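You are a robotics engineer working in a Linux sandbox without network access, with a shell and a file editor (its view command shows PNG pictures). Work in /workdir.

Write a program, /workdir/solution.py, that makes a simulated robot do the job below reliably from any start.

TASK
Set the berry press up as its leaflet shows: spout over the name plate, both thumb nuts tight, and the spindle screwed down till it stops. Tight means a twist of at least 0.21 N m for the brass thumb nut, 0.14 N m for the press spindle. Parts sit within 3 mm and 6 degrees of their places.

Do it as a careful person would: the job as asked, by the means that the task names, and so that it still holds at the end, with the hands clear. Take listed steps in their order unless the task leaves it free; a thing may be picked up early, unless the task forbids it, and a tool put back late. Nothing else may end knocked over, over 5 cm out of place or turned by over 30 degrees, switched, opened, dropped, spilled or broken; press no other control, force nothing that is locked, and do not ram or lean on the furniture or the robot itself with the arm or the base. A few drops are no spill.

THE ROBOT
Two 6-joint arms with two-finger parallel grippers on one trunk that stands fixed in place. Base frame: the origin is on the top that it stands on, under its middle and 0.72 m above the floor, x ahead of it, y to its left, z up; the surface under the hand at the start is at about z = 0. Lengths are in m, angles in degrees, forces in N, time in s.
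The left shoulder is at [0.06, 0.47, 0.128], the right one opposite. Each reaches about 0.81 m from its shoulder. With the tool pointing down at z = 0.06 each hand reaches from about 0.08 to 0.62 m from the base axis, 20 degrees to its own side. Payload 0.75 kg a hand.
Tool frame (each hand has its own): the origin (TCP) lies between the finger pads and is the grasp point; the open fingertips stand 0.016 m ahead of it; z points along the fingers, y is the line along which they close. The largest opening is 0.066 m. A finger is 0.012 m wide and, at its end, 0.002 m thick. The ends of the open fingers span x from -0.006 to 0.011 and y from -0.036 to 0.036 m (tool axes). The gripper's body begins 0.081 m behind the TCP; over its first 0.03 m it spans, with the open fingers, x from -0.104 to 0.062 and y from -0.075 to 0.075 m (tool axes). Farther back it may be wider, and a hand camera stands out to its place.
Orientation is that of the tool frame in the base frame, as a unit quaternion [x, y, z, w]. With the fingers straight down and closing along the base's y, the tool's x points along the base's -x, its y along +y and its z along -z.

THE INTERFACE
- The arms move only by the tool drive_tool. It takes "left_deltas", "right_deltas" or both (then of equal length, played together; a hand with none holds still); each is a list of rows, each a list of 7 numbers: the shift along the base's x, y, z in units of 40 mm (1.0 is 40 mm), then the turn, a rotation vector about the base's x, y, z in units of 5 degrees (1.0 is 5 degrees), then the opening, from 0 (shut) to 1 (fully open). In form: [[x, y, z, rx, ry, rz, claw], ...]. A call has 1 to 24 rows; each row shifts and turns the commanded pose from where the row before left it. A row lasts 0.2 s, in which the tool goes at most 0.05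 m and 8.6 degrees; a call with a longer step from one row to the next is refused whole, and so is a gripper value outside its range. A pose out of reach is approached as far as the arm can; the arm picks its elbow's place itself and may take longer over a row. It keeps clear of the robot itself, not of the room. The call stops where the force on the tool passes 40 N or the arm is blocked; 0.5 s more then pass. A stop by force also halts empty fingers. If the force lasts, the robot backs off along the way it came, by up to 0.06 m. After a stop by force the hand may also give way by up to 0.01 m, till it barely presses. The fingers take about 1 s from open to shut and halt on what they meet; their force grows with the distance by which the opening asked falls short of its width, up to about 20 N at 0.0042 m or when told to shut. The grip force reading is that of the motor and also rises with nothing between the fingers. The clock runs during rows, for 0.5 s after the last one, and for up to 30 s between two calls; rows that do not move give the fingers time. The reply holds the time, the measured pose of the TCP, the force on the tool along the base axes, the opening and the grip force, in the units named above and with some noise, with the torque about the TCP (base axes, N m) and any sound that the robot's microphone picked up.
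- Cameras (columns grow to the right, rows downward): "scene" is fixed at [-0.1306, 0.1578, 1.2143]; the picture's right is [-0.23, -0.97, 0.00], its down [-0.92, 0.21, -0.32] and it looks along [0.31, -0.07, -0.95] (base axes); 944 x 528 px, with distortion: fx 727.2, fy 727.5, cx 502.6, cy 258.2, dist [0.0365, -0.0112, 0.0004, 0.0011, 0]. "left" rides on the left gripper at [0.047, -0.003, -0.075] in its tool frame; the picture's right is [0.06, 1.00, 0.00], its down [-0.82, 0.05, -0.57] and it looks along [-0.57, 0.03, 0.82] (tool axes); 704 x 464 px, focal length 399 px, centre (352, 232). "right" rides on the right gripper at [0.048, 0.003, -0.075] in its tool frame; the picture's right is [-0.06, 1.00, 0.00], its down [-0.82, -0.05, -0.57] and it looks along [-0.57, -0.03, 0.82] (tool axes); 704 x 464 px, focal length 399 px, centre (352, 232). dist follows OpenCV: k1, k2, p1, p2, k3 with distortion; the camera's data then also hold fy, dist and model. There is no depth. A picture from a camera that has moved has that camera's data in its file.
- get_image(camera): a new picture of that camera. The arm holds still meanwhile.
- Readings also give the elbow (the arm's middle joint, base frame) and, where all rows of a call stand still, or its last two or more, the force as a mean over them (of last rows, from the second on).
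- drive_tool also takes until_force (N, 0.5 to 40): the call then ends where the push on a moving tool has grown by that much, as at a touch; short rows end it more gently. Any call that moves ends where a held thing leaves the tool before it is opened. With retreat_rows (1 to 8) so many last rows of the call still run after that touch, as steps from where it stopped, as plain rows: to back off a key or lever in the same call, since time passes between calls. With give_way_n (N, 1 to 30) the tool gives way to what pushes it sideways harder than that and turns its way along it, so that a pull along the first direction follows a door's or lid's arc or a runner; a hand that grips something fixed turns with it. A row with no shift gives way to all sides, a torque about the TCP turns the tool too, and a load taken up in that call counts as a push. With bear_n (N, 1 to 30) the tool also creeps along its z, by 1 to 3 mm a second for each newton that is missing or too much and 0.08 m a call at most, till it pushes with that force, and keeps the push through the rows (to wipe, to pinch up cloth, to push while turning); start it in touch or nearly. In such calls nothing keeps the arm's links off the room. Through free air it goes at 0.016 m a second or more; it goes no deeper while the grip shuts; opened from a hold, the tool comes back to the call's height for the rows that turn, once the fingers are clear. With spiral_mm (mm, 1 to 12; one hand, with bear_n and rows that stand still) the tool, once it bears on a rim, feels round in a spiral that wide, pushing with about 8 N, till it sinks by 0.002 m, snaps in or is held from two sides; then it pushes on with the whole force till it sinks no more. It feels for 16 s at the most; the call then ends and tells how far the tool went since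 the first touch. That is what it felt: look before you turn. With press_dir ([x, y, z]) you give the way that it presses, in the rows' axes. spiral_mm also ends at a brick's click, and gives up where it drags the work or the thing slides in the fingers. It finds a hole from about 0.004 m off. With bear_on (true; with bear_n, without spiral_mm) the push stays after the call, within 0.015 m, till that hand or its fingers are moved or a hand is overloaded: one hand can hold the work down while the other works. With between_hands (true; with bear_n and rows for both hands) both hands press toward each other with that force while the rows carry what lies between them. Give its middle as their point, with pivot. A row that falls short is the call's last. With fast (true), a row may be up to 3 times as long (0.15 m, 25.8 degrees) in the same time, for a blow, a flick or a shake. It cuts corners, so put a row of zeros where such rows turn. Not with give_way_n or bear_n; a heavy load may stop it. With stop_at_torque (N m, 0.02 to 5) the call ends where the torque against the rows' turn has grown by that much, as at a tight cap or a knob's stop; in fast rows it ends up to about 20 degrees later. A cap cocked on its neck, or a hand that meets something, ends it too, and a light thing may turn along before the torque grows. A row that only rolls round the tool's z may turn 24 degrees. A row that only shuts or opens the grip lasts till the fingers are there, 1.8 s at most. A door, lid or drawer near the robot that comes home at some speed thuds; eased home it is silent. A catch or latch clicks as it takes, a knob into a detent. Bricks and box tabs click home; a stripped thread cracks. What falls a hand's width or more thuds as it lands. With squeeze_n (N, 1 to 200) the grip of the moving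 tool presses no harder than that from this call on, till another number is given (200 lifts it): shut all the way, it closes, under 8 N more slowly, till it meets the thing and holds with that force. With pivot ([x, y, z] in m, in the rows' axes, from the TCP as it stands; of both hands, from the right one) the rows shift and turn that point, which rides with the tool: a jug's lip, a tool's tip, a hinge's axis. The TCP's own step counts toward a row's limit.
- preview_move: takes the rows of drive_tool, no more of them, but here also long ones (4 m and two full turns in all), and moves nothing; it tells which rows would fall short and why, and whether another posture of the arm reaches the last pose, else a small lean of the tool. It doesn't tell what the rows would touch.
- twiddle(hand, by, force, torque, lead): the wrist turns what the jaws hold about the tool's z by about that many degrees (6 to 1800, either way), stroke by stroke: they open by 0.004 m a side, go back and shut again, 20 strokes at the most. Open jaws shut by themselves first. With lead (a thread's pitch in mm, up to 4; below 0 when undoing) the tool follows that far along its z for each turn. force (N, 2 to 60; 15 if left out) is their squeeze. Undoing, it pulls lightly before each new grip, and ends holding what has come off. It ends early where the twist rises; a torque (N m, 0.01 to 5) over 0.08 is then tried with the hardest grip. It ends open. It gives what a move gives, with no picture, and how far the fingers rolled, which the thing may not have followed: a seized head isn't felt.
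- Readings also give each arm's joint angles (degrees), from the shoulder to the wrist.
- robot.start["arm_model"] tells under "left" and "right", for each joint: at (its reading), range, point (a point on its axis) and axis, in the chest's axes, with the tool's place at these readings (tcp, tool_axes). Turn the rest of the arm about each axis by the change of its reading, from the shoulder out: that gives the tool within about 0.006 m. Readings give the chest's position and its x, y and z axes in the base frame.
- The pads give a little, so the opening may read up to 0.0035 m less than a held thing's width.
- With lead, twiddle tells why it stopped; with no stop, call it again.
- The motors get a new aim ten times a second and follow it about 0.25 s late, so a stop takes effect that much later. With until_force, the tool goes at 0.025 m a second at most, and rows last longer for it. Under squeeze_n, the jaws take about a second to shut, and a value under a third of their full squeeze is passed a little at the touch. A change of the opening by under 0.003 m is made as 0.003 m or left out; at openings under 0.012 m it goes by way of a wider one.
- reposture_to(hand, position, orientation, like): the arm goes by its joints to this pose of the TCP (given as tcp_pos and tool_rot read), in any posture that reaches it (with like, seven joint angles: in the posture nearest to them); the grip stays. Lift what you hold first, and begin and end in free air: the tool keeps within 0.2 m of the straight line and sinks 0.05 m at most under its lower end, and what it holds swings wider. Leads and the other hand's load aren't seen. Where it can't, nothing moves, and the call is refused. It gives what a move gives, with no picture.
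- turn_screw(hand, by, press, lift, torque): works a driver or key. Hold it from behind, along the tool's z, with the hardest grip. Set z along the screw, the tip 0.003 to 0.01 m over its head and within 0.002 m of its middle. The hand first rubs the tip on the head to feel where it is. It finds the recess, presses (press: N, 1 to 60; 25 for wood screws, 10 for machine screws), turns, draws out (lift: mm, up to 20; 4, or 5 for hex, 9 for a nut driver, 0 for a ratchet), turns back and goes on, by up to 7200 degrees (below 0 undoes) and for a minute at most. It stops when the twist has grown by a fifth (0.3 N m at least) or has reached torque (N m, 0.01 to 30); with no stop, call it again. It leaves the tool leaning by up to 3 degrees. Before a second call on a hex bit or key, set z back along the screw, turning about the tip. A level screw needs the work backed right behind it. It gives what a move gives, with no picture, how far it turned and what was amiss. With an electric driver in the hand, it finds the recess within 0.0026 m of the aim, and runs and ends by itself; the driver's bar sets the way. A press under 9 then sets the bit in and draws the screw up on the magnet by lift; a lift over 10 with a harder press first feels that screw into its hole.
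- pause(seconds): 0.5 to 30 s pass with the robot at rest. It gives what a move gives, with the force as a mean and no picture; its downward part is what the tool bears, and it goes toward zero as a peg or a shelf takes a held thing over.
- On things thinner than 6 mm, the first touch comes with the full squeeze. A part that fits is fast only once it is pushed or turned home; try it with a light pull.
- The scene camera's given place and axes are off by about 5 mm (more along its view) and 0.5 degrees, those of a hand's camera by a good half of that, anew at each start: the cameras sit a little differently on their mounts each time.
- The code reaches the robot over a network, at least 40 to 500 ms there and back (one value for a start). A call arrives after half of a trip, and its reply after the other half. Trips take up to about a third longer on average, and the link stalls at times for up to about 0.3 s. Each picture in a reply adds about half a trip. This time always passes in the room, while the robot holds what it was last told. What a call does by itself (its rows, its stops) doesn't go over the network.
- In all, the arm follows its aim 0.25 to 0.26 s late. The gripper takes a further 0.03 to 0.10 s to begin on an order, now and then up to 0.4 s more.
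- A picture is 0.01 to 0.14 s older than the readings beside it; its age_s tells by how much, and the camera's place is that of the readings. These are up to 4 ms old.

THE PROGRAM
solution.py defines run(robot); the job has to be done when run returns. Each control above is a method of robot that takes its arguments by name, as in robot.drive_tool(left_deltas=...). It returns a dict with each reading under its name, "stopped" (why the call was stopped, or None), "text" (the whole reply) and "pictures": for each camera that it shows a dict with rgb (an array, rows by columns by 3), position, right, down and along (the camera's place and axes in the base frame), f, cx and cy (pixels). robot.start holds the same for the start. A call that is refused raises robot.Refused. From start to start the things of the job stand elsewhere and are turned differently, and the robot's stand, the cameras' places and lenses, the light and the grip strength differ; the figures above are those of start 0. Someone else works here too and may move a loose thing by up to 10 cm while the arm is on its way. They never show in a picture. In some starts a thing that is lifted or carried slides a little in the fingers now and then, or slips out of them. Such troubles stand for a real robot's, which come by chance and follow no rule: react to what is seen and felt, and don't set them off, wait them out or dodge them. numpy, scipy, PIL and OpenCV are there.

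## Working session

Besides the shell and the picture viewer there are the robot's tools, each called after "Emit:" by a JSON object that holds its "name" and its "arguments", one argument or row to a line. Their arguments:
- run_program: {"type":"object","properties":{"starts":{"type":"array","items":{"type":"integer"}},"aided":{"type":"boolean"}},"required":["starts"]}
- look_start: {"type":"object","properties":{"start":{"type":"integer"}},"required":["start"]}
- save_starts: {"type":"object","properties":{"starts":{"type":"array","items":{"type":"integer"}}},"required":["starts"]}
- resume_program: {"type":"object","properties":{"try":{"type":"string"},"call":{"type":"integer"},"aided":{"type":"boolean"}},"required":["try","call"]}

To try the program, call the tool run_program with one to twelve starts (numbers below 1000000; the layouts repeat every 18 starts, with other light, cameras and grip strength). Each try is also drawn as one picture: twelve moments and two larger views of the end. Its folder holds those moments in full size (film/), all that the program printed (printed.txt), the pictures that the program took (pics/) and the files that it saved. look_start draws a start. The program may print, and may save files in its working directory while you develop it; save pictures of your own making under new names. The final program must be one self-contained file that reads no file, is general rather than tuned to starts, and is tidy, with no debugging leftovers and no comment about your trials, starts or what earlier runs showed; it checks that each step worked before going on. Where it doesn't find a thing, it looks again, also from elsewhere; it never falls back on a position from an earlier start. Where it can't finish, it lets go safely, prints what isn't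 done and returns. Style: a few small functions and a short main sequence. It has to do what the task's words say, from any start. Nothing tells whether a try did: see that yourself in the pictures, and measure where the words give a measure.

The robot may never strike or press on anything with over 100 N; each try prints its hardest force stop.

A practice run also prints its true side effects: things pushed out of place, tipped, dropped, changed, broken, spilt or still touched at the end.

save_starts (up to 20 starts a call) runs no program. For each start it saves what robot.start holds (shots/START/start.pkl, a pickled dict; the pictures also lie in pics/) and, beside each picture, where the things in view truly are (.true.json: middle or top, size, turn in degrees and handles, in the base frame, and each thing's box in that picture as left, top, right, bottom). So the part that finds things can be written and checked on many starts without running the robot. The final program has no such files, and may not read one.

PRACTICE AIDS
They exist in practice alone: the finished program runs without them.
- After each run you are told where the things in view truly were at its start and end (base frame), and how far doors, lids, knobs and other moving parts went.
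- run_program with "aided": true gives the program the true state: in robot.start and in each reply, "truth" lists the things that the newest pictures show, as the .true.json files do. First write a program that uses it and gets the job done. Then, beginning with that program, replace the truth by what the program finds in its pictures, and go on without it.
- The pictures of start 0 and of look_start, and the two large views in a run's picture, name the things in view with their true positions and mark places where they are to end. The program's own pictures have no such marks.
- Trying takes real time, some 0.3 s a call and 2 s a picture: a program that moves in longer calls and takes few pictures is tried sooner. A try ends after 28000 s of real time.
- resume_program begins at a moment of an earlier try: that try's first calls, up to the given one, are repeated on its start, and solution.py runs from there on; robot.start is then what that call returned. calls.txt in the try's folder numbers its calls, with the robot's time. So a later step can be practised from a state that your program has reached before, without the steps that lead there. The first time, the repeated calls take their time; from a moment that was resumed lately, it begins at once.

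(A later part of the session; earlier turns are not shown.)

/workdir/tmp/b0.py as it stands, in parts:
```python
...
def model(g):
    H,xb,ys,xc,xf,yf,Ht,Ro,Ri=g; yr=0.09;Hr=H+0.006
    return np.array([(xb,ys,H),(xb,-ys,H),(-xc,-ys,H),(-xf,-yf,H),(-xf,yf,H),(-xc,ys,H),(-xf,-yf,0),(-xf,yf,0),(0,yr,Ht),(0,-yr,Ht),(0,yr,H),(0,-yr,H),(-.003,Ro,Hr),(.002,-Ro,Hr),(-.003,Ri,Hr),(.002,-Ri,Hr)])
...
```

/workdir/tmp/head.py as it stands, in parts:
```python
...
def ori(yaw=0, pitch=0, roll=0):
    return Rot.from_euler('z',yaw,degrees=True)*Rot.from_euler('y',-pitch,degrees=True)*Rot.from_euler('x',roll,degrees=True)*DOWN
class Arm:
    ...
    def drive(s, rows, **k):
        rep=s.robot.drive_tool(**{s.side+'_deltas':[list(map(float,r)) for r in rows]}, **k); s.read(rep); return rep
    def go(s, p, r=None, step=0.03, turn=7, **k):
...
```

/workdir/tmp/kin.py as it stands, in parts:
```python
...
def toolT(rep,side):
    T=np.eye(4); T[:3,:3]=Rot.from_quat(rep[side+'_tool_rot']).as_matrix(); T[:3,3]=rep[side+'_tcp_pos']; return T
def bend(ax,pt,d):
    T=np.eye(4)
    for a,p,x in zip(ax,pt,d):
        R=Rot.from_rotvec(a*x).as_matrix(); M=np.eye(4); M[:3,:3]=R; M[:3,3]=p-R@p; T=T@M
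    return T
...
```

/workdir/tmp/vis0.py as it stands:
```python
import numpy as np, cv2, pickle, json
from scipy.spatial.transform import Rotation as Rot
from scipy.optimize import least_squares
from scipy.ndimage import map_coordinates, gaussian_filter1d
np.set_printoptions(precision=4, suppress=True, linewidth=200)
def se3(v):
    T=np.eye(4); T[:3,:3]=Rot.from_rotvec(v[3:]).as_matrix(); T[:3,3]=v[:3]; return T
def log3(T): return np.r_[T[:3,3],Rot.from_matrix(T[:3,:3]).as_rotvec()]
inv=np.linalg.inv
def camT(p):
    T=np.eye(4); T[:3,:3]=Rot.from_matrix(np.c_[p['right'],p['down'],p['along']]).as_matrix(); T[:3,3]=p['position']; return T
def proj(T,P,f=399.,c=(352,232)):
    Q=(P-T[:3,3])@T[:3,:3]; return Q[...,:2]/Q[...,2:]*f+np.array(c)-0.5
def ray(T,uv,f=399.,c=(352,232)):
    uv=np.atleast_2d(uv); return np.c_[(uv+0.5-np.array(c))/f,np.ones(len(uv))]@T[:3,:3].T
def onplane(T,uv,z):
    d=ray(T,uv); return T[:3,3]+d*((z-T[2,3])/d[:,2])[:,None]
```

```bash
cd /workdir; cat > tmp/b5.py <<'E'
import sys; sys.path.insert(0,'tmp')
from kin import *
C=pickle.load(open('tmp/cal2.pkl','rb'))
for s,side in ((8,'left'),(15,'right')):
    O=[o for o in C if o['s']==s and o['side']==side and o['tag'] in('small','step')]
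    o0=O[0]
    for o in O[:48]:
        t=''
        if 'T' in o:
            P=np.array([[0,0,.022],[0,.09,.17],[0,-.09,.17]]); d=proj(o['T'],P)-proj(o['P'],P); t=f"px {d[0].round(2)} roll {np.degrees(log3(inv(o['P'])@o['T'])[5]):.2f}"
        Tc=np.eye(4); Tc[:3,3]=o['cp']
        print(((o['cp']-o0['cp'])*1e3).round(0),((o['tool'][:3,3]-o0['tool'][:3,3])*1e3).round(1),np.array(o['q7'])[J],o['rep'][side+'_contact_force'],t)
    break
for s in (0,1,8,15):
  for side in('left','right'):
    O=[o for o in C if o['s']==s and o['side']==side and o['tag']=='small']; P=np.array([[0,0,.022]])
    d=np.array([(proj(o['T'],P)-proj(o['P'],P))[0] for o in O]); V=[o for o in C if o['s']==s and o['side']==side and o['tag']=='view']
    e=np.array([(proj(o['T'],P)-proj(o['P'],P))[0] for o in V])
    print(s,side,'small std px',d.std(0).round(2),np.ptp(d,axis=0).round(2),'views',e.std(0).round(2))
E
python3 tmp/b5.py
```

```text
[0. 0. 0.] [0. 0. 0.] [73.4  9.1 79.   0.  90.2 28.5] [-1.1, 4.3, -2.3] 
[3. 0. 0.] [ 3.2  0.  -0.2] [72.9  9.2 78.8  0.  90.3 28.1] [-1.4, 4.5, -2.5] px [-0.69 -0.29] roll 0.04
[6. 0. 0.] [6.5 0.2 0.3] [72.5  9.4 78.5  0.  90.4 27.7] [-1.6, 4.4, -2.3] 
[9. 0. 0.] [9.5 0.2 0.4] [72.1  9.6 78.2  0.  90.5 27.2] [-2.0, 5.2, -2.6] px [-0.31 -0.73] roll -0.17
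[6. 0. 0.] [ 8.8 -0.1  0.6] [72.2  9.6 78.2  0.  90.5 27.3] [-0.2, 0.7, -0.1] 
[3. 0. 0.] [ 5.8 -1.   0.6] [72.6  9.6 78.2  0.  90.5 27.7] [0.1, -0.9, 1.7] px [-0.42 -0.29] roll -0.06
[0. 0. 0.] [ 3.9 -1.6  0.6] [72.9  9.6 78.2  0.  90.5 28.1] [0.9, -1.4, 0.5] 
[-3.  0.  0.] [-0.1 -1.9 -0.8] [73.4  9.6 78.5  0.  90.5 28.5] [0.2, -2.9, 2.2] px [-0.05 -0.06] roll 0.15
[-6.  0.  0.] [-2.9 -2.6 -1.2] [73.8  9.6 78.5  0.  90.5 28.9] [0.9, -2.0, 0.8] 
[-9.  0.  0.] [-5.6 -2.9 -1.8] [74.2  9.6 78.6  0.  90.5 29.3] [1.1, -3.2, 1.3] px [-0.13 -0.1 ] roll 0.19
[-12.   0.   0.] [-8.9 -3.1 -3. ] [74.7  9.6 78.8  0.  90.5 29.8] [1.2, -2.4, 1.8] 
[-15.   0.   0.] [-12.6  -3.7  -3.8] [75.1  9.6 79.   0.  90.5 30.2] [0.9, -3.8, 1.1] px [-0.09  0.19] roll 0.37
[-12.   0.   0.] [-10.9  -3.3  -3.9] [74.9  9.6 79.   0.  90.5 30.1] [1.1, -1.0, 0.2] 
[-9.  0.  0.] [-8.1 -2.3 -3.9] [74.5  9.6 79.   0.  90.5 29.7] [0.4, -1.1, -0.1] px [-0.15  0.06] roll 0.32
[-6.  0.  0.] [-6.  -1.6 -3.9] [74.2  9.6 79.   0.  90.5 29.4] [-0.6, 0.0, 0.6] 
[-3.  0.  0.] [-3.  -1.1 -3.9] [73.8  9.6 79.   0.  90.5 28.9] [-1.0, 1.3, -1.5] px [-0.12 -0.16] roll 0.17
[-3.  3.  0.] [-2.6 -0.7 -4.3] [73.7  9.6 79.1  0.  90.5 28.8] [0.1, -4.7, 1.7] 
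[-3.  6.  0.] [-2.2  2.  -8.5] [73.5  9.5 80.   0.  90.2 28.7] [1.3, -5.2, 2.0] px [-0.18 -0.11] roll 0.24
[-3.  9.  0.] [-2.7  4.7 -7.7] [73.5  9.  80.6  0.  90.1 28.6] [1.1, -4.9, 1.5] 
[-3. 12.  0.] [-3.1  7.7 -7.9] [73.4  8.3 81.5  0.  89.9 28.6] [2.1, -4.9, 2.0] px [-0.39 -0.07] roll 0.22
[-3.  9.  0.] [-2.7  7.9 -7.8] [73.4  8.3 81.5  0.  89.9 28.5] [0.2, -0.6, -0.4] 
[-3.  6.  0.] [-2.1  6.4 -4.9] [73.4  8.3 80.9  0.  89.9 28.5] [-1.3, 2.0, -2.0] px [-0.47  0.15] roll 0.23
[-3.  3.  0.] [-1.4  3.7 -0.7] [73.4  8.3 80.2  0.  89.9 28.5] [-1.5, 4.3, -2.6] 
[-3.  0.  0.] [-1.1  0.9  0.1] [73.4  8.8 79.4  0.  90.1 28.5] [-0.6, 4.9, -2.5] px [-0.02 -0.28] roll 0.19
[-3. -3.  0.] [-0.8 -2.   0. ] [73.5  9.4 78.5  0.  90.3 28.6] [-2.3, 4.4, -2.2] 
[-3. -6.  0.] [-1.2 -5.3  0.4] [73.7 10.  77.6  0.  90.6 28.8] [-0.4, 5.6, -2.0] px [ 0.2  -0.14] roll 0.20
[-3. -9.  0.] [-0.9 -8.3  0.3] [73.8 10.7 76.7  0.  90.9 28.9] [-1.6, 5.3, -2.2] 
[ -3. -12.   0.] [ -1.6 -11.6   0.4] [74.  11.3 75.9  0.  91.1 29.1] [-1.4, 4.6, -2.9] px [ 0.23 -0.54] roll 0.08
[-3. -9.  0.] [ -1.6 -11.7   0.5] [74.  11.3 75.9  0.  91.2 29.1] [0.1, -1.1, 1.6] 
[-3. -6.  0.] [-2.4 -9.3 -4.3] [74.  11.3 76.8  0.  91.  29.1] [1.5, -3.2, 2.2] px [ 0.32 -0.19] roll 0.01
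[-3. -3.  0.] [-2.5 -7.2 -8.2] [73.9 11.3 77.5  0.  90.9 29.1] [1.8, -5.1, 1.3] 
[-3.  0.  0.] [-2.8 -4.5 -8.1] [73.9 10.8 78.2  0.  90.8 29. ] [0.9, -5.4, 1.5] px [-0.14 -0.23] roll 0.05
[-3.  0.  3.] [-2.7 -4.3 -8. ] [73.9 10.7 78.2  0.  90.8 29. ] [-1.3, -1.3, -2.1] 
[-3.  0.  6.] [-2.6 -2.8 -7.4] [73.8 10.7 78.1  0.  91.3 29. ] [0.2, -0.5, -2.7] px [0.2  0.07] roll 0.14
[-3.  0.  9.] [-2.1 -3.2 -3.6] [73.7 10.7 77.4  0.  91.9 28.9] [-0.3, 0.7, -3.0] 
[-3.  0. 12.] [-2.  -3.2  0.3] [73.7 10.7 76.7  0.  92.5 28.9] [-0.2, 1.2, -2.9] px [-0.08  0.08] roll 0.18
[-3.  0.  9.] [-0.9 -3.4  0.2] [73.6 10.7 76.7  0.  92.4 28.7] [0.8, -3.1, 0.9] 
[-3.  0.  6.] [-1.  -3.9 -1.4] [73.6 10.7 77.   0.  91.9 28.7] [0.9, -4.8, 1.5] px [-0.03 -0.16] roll 0.23
[-3.  0.  3.] [-1.1 -3.6 -5.7] [73.6 10.7 77.8  0.  91.3 28.7] [1.6, -5.3, 1.8] 
[-3.  0.  0.] [-1.2 -3.6 -9. ] [73.6 10.7 78.5  0.  90.6 28.7] [1.5, -6.1, 2.4] px [ 0.02 -0.13] roll 0.19
[-3.  0. -3.] [ -1.1  -3.2 -11.3] [73.6 10.7 78.9  0.  90.2 28.7] [1.3, -4.9, 1.9] 
[-3.  0. -6.] [ -1.1  -4.3 -12.3] [73.6 10.6 79.2  0.  89.7 28.7] [1.5, -4.9, 1.2] px [-0.08 -0.1 ] roll 0.21
[-3.  0. -9.] [ -1.1  -3.2 -17.1] [73.6 10.6 80.   0.  89.1 28.7] [1.4, -5.5, 1.5] 
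[ -3.   0. -12.] [ -1.1  -4.2 -18.2] [73.6 10.6 80.3  0.  88.6 28.7] [1.3, -4.6, 2.0] px [-0.3  0.1] roll 0.28
[-3.  0. -9.] [ -1.1  -4.2 -18.3] [73.6 10.6 80.3  0.  88.6 28.7] [1.0, -1.2, -0.7] 
[-3.  0. -6.] [ -1.4  -2.9 -18.4] [73.6 10.6 80.3  0.  89.  28.7] [0.1, 0.3, -2.0] px [-0.25 -0.01] roll 0.25
[-3.  0. -3.] [ -1.5  -2.8 -14.9] [73.6 10.6 79.7  0.  89.6 28.7] [0.0, 0.6, -2.4] 
[-3.  0.  0.] [ -1.3  -2.6 -12.3] [73.6 10.6 79.1  0.  90.2 28.7] [-0.3, -0.3, -2.9] px [-0.02 -0.18] roll 0.28
0 left small std px [0.24 0.27] [0.98 1.03] views [0.3  0.18]
0 right small std px [0.22 0.24] [0.87 0.95] views [0.75 0.46]
1 left small std px [0.3  0.26] [1.36 1.09] views [0.28 0.26]
1 right small std px [0.28 0.2 ] [1.18 0.76] views [0.52 0.3 ]
8 left small std px [0.23 0.2 ] [1.01 0.92] views [0.29 0.22]
8 right small std px [0.19 0.22] [0.68 1.05] views [0.4  0.19]
15 left small std px [0.21 0.2 ] [0.82 0.7 ] views [0.4  0.34]
15 right small std px [0.18 0.14] [0.72 0.63] views [0.25 0.17]
```

```bash
cd /workdir
cat > tmp/b6.py <<'E'
import sys; sys.path.insert(0,'tmp')
from kin import *
C=pickle.load(open('tmp/cal2.pkl','rb'))
def pred(x,o):
    k=3+(0 if o['side']=='left' else 15); y=x[k:k+15]
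    dq=y[:6].copy(); dq[[1,2,4]]+=y[12:15]*o['tau'][[1,2,4]]
    return inv(o['B']@se3([x[0],x[1],0,0,0,x[2]]))@bend(o['ax'],o['pt'],dq)@o['C']@se3(y[6:12])
for comp in (.02,1e-5):
  sig=np.r_[1,1,1,np.tile(np.r_[[.05]*6,[.003]*3,[.006]*3,[comp]*3],2),.05]
  for s in (0,1,8,15):
    V=[o for o in C if o['s']==s and o['tag']=='view' and (o['ids']>=22).sum()>=10 and np.median(abs(o['f']))<.3]; x=np.r_[V[0]['x'],0]
    if comp<1e-3: x[15:18]=0;x[30:33]=0
    def res(x): return np.concatenate([((proj(pred(x,o),o['E']*(1+x[33]))-o['q'])*o['n']).sum(1) for o in V]+[x/sig*1])
    r=least_squares(res,x,loss='soft_l1',x_scale=sig*.01,max_nfev=25); x=r.x
    print(s,len(V),'px',np.median(abs(r.fun)).round(3),'scale',x[33].round(4))
    for k in (3,18): print('  dq',np.degrees(x[k:k+6]).round(2),'cam',(x[k+6:k+9]*1e3).round(1),np.degrees(x[k+9:k+12]).round(2),'comp deg/Nm',np.degrees(x[k+12:k+15]).round(2))
print(np.array([o['tau'] for o in V]).round(2)[:15,[1,2,4]].T)
E
python3 tmp/b6.py
```

```text
0 29 px 0.356 scale -0.0182
  dq [ 0.83 -0.09  0.92 -0.21 -1.34 -4.04] cam [-4.2  2.   0.8] [ 0.04 -0.19  0.13] comp deg/Nm [-0.01 -0.18  0.19]
  dq [-0.17  0.85  1.91 -2.01  2.99  0.07] cam [ 0.4 -2.1  4.6] [-0.39  0.07  0.02] comp deg/Nm [-0.06 -0.62  1.  ]
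1 27 px 0.285 scale -0.0238
  dq [-0.14  0.21  1.29 -1.43  1.64  1.91] cam [ 2.9 -0.2 -1.1] [-0.33 -0.08 -0.04] comp deg/Nm [-0.01 -0.3   0.58]
  dq [-0.09 -0.06  0.22  1.63 -0.39 -0.92] cam [-3.4 -3.9  0.6] [-0.26 -0.01  0.04] comp deg/Nm [-0.01 -0.03 -0.11]
8 29 px 0.3 scale -0.0198
  dq [-1.33  0.46  0.01  2.43  1.37 -5.6 ] cam [-0.6 -0.3 -4.1] [-0.13  0.02  0.3 ] comp deg/Nm [-0.01 -0.03  0.06]
  dq [-0.05  0.03  0.96 -0.09 -0.06  3.94] cam [-2.5  0.4  0.9] [-0.03  0.31  0.18] comp deg/Nm [-0.02 -0.22  0.27]
15 25 px 0.347 scale -0.0165
  dq [-0.61 -0.74  1.19  3.02 -1.28  0.02] cam [ 3.1 -0.5  3.1] [-0.08 -0.33 -0.12] comp deg/Nm [-0.03 -0.25  0.05]
  dq [-0.24 -0.44  2.25 -0.42  0.4   2.66] cam [ 0.8  2.5 -0.4] [ 0.07 -0.06 -0.02] comp deg/Nm [ 0.02 -0.51  0.77]
0 29 px 0.376 scale -0.0108
  dq [ 1.01 -0.17  0.26 -0.24 -1.32 -3.96] cam [-4.2  2.5 -1.6] [ 0.07 -0.21  0.12] comp deg/Nm [-0. -0.  0.]
  dq [-0.04  0.36  0.05 -2.04  3.01  0.19] cam [ 0.7 -1.1  1.4] [-0.28  0.02  0.12] comp deg/Nm [-0.  0.  0.]
1 27 px 0.3 scale -0.021
  dq [-0.09  0.12  0.24 -1.46  1.74  1.95] cam [ 3.  -0.  -2.1] [-0.3  -0.08 -0.08] comp deg/Nm [-0. -0.  0.]
  dq [-0.06 -0.14  0.13  1.64 -0.42 -0.93] cam [-3.3 -3.5 -0.4] [-0.25 -0.03  0.06] comp deg/Nm [-0. -0. -0.]
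8 29 px 0.302 scale -0.0173
  dq [-1.3   0.4  -0.1   2.43  1.38 -5.59] cam [-0.6 -0.2 -5. ] [-0.12  0.01  0.3 ] comp deg/Nm [-0. -0.  0.]
  dq [-0.02 -0.04  0.2  -0.09 -0.01  4.04] cam [-2.4  0.8 -0.2] [0.   0.31 0.15] comp deg/Nm [-0. -0.  0.]
15 25 px 0.368 scale -0.0153
  dq [-0.7  -0.86  0.25  3.03 -1.16 -0.13] cam [ 3.4 -0.5  2.8] [-0.08 -0.3  -0.1 ] comp deg/Nm [-0. -0. -0.]
  dq [-0.31 -0.15  0.14 -0.42  0.63  2.74] cam [ 0.7  2.2 -0.2] [ 0.08 -0.04 -0.05] comp deg/Nm [ 0. -0.  0.]
[[ 7.41  7.69  6.2   5.08  2.98  6.02  7.54  8.1   4.97  1.35  6.3   6.49  5.37  2.88  4.52]
 [ 3.28  2.91  3.43  3.38  3.62  3.44  3.17  3.1   3.51  3.74  3.4   3.21  3.45  3.6   3.49]
 [-0.   -0.01 -0.    0.03  0.21  0.01 -0.1  -0.05  0.09  0.31  0.   -0.    0.02  0.15  0.06]]
```

```bash
cd /workdir
cat > tmp/b7.py <<'E'
import sys; sys.path.insert(0,'tmp')
from vis0 import *
C=np.array([(.075,-.109),(.075,.109),(-.03,.109),(-.075,.05),(-.075,-.05),(-.03,-.109)])
for s in range(18):
    p=pickle.load(open(f'shots/{s}/start.pkl','rb'))['pictures']['scene']; T=camT(p)
    X,Y=np.meshgrid(np.arange(0,.55,.002),np.arange(-.3,.3,.002),indexing='ij')
    uv=proj(T,np.dstack([X,Y,X*0+.018]),p['f'],(p['cx'],p['cy'])).astype(np.float32)
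    o=cv2.remap(p['rgb'].astype(np.float32),uv[...,0],uv[...,1],1)
    G=((o[...,1]-o[...,0])/(o[...,1]+o[...,0]+10)>.1)*1.-((o[...,0]-o[...,2])/(o[...,2]+o[...,0]+10)>.12)
    best=[]
    for a in range(-30,31):
        m=np.zeros((141,141),np.float32); R=Rot.from_euler('z',a,degrees=True).as_matrix()[:2,:2]
        cv2.fillConvexPoly(m,np.round((C@R.T)[:,::-1]/.002+70).astype(np.int32),1)
        S=cv2.filter2D(G.astype(np.float32),-1,m); i,j=np.unravel_index(S.argmax(),S.shape); best.append((S.max()/m.sum(),X[i,j],Y[i,j],a))
    sc,x,y,a=max(best); u=np.array([-np.sin(np.radians(a)),np.cos(np.radians(a))])*.088; c=np.array([x,y]); L=np.array([.06,.47]); R=L*[1,-1]; n=np.linalg.norm
    print(s,f'{sc:.2f} base {x:.3f} {y:.3f} yaw {a}  centre L {n(c-L):.3f} R {n(c-R):.3f}  near rod L {n(c+u-L):.3f} R {n(c-u-R):.3f} far rod from R {n(c+u-R):.3f}')
E
python3 tmp/b7.py
```

```text
0 0.97 base 0.250 -0.020 yaw -4  centre L 0.526 R 0.488  near rod L 0.447 R 0.406 far rod from R 0.572
1 0.93 base 0.274 0.016 yaw 7  centre L 0.502 R 0.531  near rod L 0.419 R 0.458 far rod from R 0.608
2 0.94 base 0.268 -0.030 yaw -10  centre L 0.542 R 0.487  near rod L 0.470 R 0.402 far rod from R 0.572
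3 0.92 base 0.244 0.002 yaw -2  centre L 0.503 R 0.507  near rod L 0.424 R 0.425 far rod from R 0.590
4 0.92 base 0.234 0.002 yaw -12  centre L 0.499 R 0.503  near rod L 0.428 R 0.416 far rod from R 0.590
5 0.85 base 0.270 0.000 yaw -4  centre L 0.515 R 0.515  near rod L 0.439 R 0.433 far rod from R 0.598
6 0.92 base 0.274 0.010 yaw -10  centre L 0.507 R 0.526  near rod L 0.438 R 0.441 far rod from R 0.611
7 0.92 base 0.256 -0.002 yaw 1  centre L 0.511 R 0.507  near rod L 0.430 R 0.428 far rod from R 0.589
8 0.91 base 0.254 -0.004 yaw -7  centre L 0.512 R 0.505  near rod L 0.438 R 0.421 far rod from R 0.590
9 0.92 base 0.226 -0.046 yaw -12  centre L 0.542 R 0.455  near rod L 0.468 R 0.369 far rod from R 0.542
10 0.95 base 0.252 0.014 yaw -10  centre L 0.495 R 0.521  near rod L 0.424 R 0.435 far rod from R 0.607
11 0.94 base 0.256 -0.046 yaw -12  centre L 0.552 R 0.467  near rod L 0.480 R 0.382 far rod from R 0.553
12 0.87 base 0.252 0.020 yaw 1  centre L 0.489 R 0.526  near rod L 0.409 R 0.446 far rod from R 0.609
13 0.57 base 0.256 0.016 yaw -4  centre L 0.495 R 0.524  near rod L 0.418 R 0.441 far rod from R 0.608
14 0.94 base 0.258 0.016 yaw 1  centre L 0.495 R 0.525  near rod L 0.415 R 0.445 far rod from R 0.607
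15 0.86 base 0.190 -0.028 yaw -12  centre L 0.515 R 0.461  near rod L 0.438 R 0.373 far rod from R 0.549
16 0.95 base 0.238 -0.036 yaw -10  centre L 0.536 R 0.469  near rod L 0.462 R 0.384 far rod from R 0.555
17 0.95 base 0.260 -0.008 yaw -4  centre L 0.518 R 0.503  near rod L 0.441 R 0.421 far rod from R 0.587
```

```bash
cd /workdir
cat tmp/head.py > solution.py; cat >> solution.py <<'E'
J=[0,1,3,4,5,6]
def chain(model,q):
    T=np.eye(4); T[2,3]=0.128; ax=[];pt=[]
    for j in J:
        a=np.array(model['axis'][j]); a=a/np.linalg.norm(a); p=np.array(model['point'][j])
        ax.append(T[:3,:3]@a); pt.append(T[:3,:3]@p+T[:3,3])
        R=Rot.from_rotvec(a*np.radians(q[j]-model['at'][j])).as_matrix(); M=np.eye(4); M[:3,:3]=R; M[:3,3]=p-R@p; T=T@M
    return np.array(ax),np.array(pt)
def run(robot):
    print(os.path.exists('/workdir/tmp/kin.py'))
    import builtins; pr=builtins.print; builtins.print=lambda *a,**k:None
    L=Arm(robot,'left'); R=Arm(robot,'right'); log=[]; pics=[]
    L.go([0.25,0.33,0.30]); R.go([0.25,-0.12,0.24],ori(60,15))
    for j,st,n in ((0,.04,14),(1,.12,20),(2,.12,20),(3,.08,12),(4,.08,14),(5,.15,12)):
        for sg in (1,-1,1):
            for i in range(n if sg<0 or j in(1,2) else n*2//3):
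                ax,pt=chain(robot.start['arm_model']['right'],R.rep['right_joint angles'])
                d=np.radians(st*sg); v=np.cross(ax[j],R.p-pt[j])*d; w=ax[j]*st*sg
                R.drive([list(v/.04)+list(w/5)+[1]])
                log.append(dict(j=j,d=st*sg,rep={k:v for k,v in R.rep.items() if k!='pictures'}))
    for A,sg in ((L,1),(R,-1)):
        A.go([0.33,sg*0.12,0.2] if sg<0 else [0.33,0.3,0.2],ori(-sg*30,0))
        for c in (1,.75,.5,.3,.12,0):
            A.claw=c; A.drive([[0]*6+[c]]*7)
            pics.append(dict(side=A.side,w=A.w,pic=robot.get_image(camera=A.side)['pictures'][A.side],rep={k:v for k,v in A.rep.items() if k!='pictures'}))
    pickle.dump(dict(log=log,pics=pics,model=robot.start['arm_model']),open('log.pkl','wb'))
    builtins.print=pr
E
```

```text
(no output)
```

Emit:
{"name": "run_program", "arguments": {
  "starts": [8]
}}

```text
start 8: the program ran to its end; ended at 257 s after 268 calls; force stops 0; side effects: none; picture: runs/006_start8/film.png
truly, at the start (base frame, m): juice pan middle [0.149, 0.177, 0.013], turned -126.0 degrees; slatted press drum middle [0.279, 0.394, 0.038], turned -112.0 degrees; pressing plate middle [0.4, 0.315, 0.018], turned -95.0 degrees; pressure block middle [0.359, 0.107, 0.02], turned -65.0 degrees; red yoke middle [0.119, -0.133, 0.012], turned -61.0 degrees; oak column middle [0.31, -0.303, 0.082], turned -98.0 degrees; oak column middle [0.302, -0.363, 0.082], turned -98.0 degrees; press spindle middle [0.291, -0.447, 0.047], turned -98.0 degrees; brass thumb nut middle [0.24, -0.199, 0.008], turned -71.0 degrees; brass thumb nut middle [0.215, -0.273, 0.008], turned -88.0 degrees; spindle holder middle [0.3, -0.378, 0.023], turned -98.0 degrees; carousel leaflet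 middle [0.471, -0.463, 0.133], turned 83.0 degrees
truly, at the end (base frame, m): juice pan middle [0.149, 0.177, 0.013], turned -126.0 degrees; slatted press drum middle [0.279, 0.394, 0.038], turned -112.0 degrees; pressing plate middle [0.4, 0.315, 0.018], turned -95.0 degrees; pressure block middle [0.359, 0.107, 0.02], turned -65.0 degrees; red yoke middle [0.119, -0.133, 0.012], turned -61.0 degrees; oak column middle [0.31, -0.303, 0.082], turned -98.0 degrees; oak column middle [0.302, -0.363, 0.082], turned -98.0 degrees; press spindle middle [0.291, -0.447, 0.047], turned -98.0 degrees; brass thumb nut middle [0.24, -0.199, 0.008], turned -71.0 degrees; brass thumb nut middle [0.215, -0.273, 0.008], turned -88.0 degrees; press leaflet middle [0.584, 0.37, 0.133], turned -97.0 degrees; spindle holder middle [0.3, -0.378, 0.023], turned -98.0 degrees; carousel leaflet middle [0.471, -0.463, 0.133], turned 83.0 degrees; sheep turntable middle [0.674, -0.265, 0.084], turned 83.0 degrees
True
```

```bash
cd /workdir; cat > tmp/c1.py <<'E'
import sys; sys.path.insert(0,'tmp')
from kin import *
D=pickle.load(open('runs/006_start8/log.pkl','rb')); L=D['log']
for j in range(6):
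    O=[o for o in L if o['j']==j]; T0=toolT(O[0]['rep'],'right'); ax,pt,_=chain(D['model']['right'],O[0]['rep']['right_joint angles'])
    v=np.cross(ax[j],T0[:3,3]-pt[j])
    q=np.array([o['rep']['right_joint angles'] for o in O])[:,J]
    ang=[np.degrees((toolT(o['rep'],'right')[:3,3]-T0[:3,3])@v/(v@v)) for o in O] if j<5 else q[:,5]-q[0,5]
    print('joint',j,'step',abs(O[0]['d']),'others ptp',np.ptp(q,axis=0).round(1))
    s=''
    for i in range(1,len(O)):
        if O[i]['d']!=O[i-1]['d']: s+=' || '
        s+=f"{(ang[i]-ang[i-1])*100:.0f} "
    print('  ',s)
ims=[cv2.resize(cv2.rotate(p['pic']['rgb'][:,:,::-1],cv2.ROTATE_180),None,fx=.75,fy=.75,interpolation=cv2.INTER_AREA) for p in D['pics'][6:]]
print([p['w'] for p in D['pics']])
cv2.imwrite('tmp/m.png',np.vstack([np.hstack(ims[:3]),np.hstack(ims[3:])]))
E
python3 tmp/c1.py
```

```text
joint 0 step 0.04 others ptp [0.3 0.1 0.3 0.2 0.2 0.3]
   0 4 10 2 0 0 15 0  || 0 0 0 0 0 0 0 0 0 0 -14 0 -1 0  || 0 0 0 0 0 -4 0 8 1 
joint 1 step 0.12 others ptp [0.1 0.9 0.1 0.3 0.6 0.2]
   0 0 0 -0 0 0 -1 0 -3 -0 -2 5 1 -3 20 19 5 3 12  || 25 1 -0 0 0 0 0 0 0 1 -0 -0 0 0 0 -15 0 -8 -26 -7  || 0 -0 0 -1 0 0 0 -0 1 0 0 0 0 -0 0 5 0 0 9 29 
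joint 2 step 0.12 others ptp [0.  0.2 2.  0.4 0.4 0.1]
   0 21 0 19 1 28 0 18 1 11 14 17 11 1 23 4 0 0 14  || 3 0 4 5 -6 -0 0 0 -2 -13 -14 -14 -3 -16 -20 -5 -18 -12 -13 -5  || 0 0 0 -11 4 1 22 2 20 12 4 17 7 0 6 21 28 29 0 0 
joint 3 step 0.08 others ptp [0.1 0.  0.1 0.8 0.5 0.1]
   0 0 0 0 45 1 0  || 0 0 0 -22 0 0 0 0 0 -39 -4 -0  || 0 0 0 -5 0 31 0 12 
joint 4 step 0.08 others ptp [0.  0.1 0.  0.2 0.7 0. ]
   0 0 0 24 11 0 0 0  || 14 0 0 0 0 0 -1 -30 0 0 0 -1 -17 -1  || -16 4 0 0 0 0 0 25 4 
joint 5 step 0.15 others ptp [0.1 0.  0.1 0.3 0.  1.2]
   10 0 0 0 60 20 0  || 0 0 0 -10 -10 0 0 -20 0 -30 -20 -20  || -10 0 0 40 0 0 10 10 
[0.066, 0.05, 0.0328, 0.02, 0.008, 0.0, 0.066, 0.05, 0.0328, 0.02, 0.008, 0.0]
```

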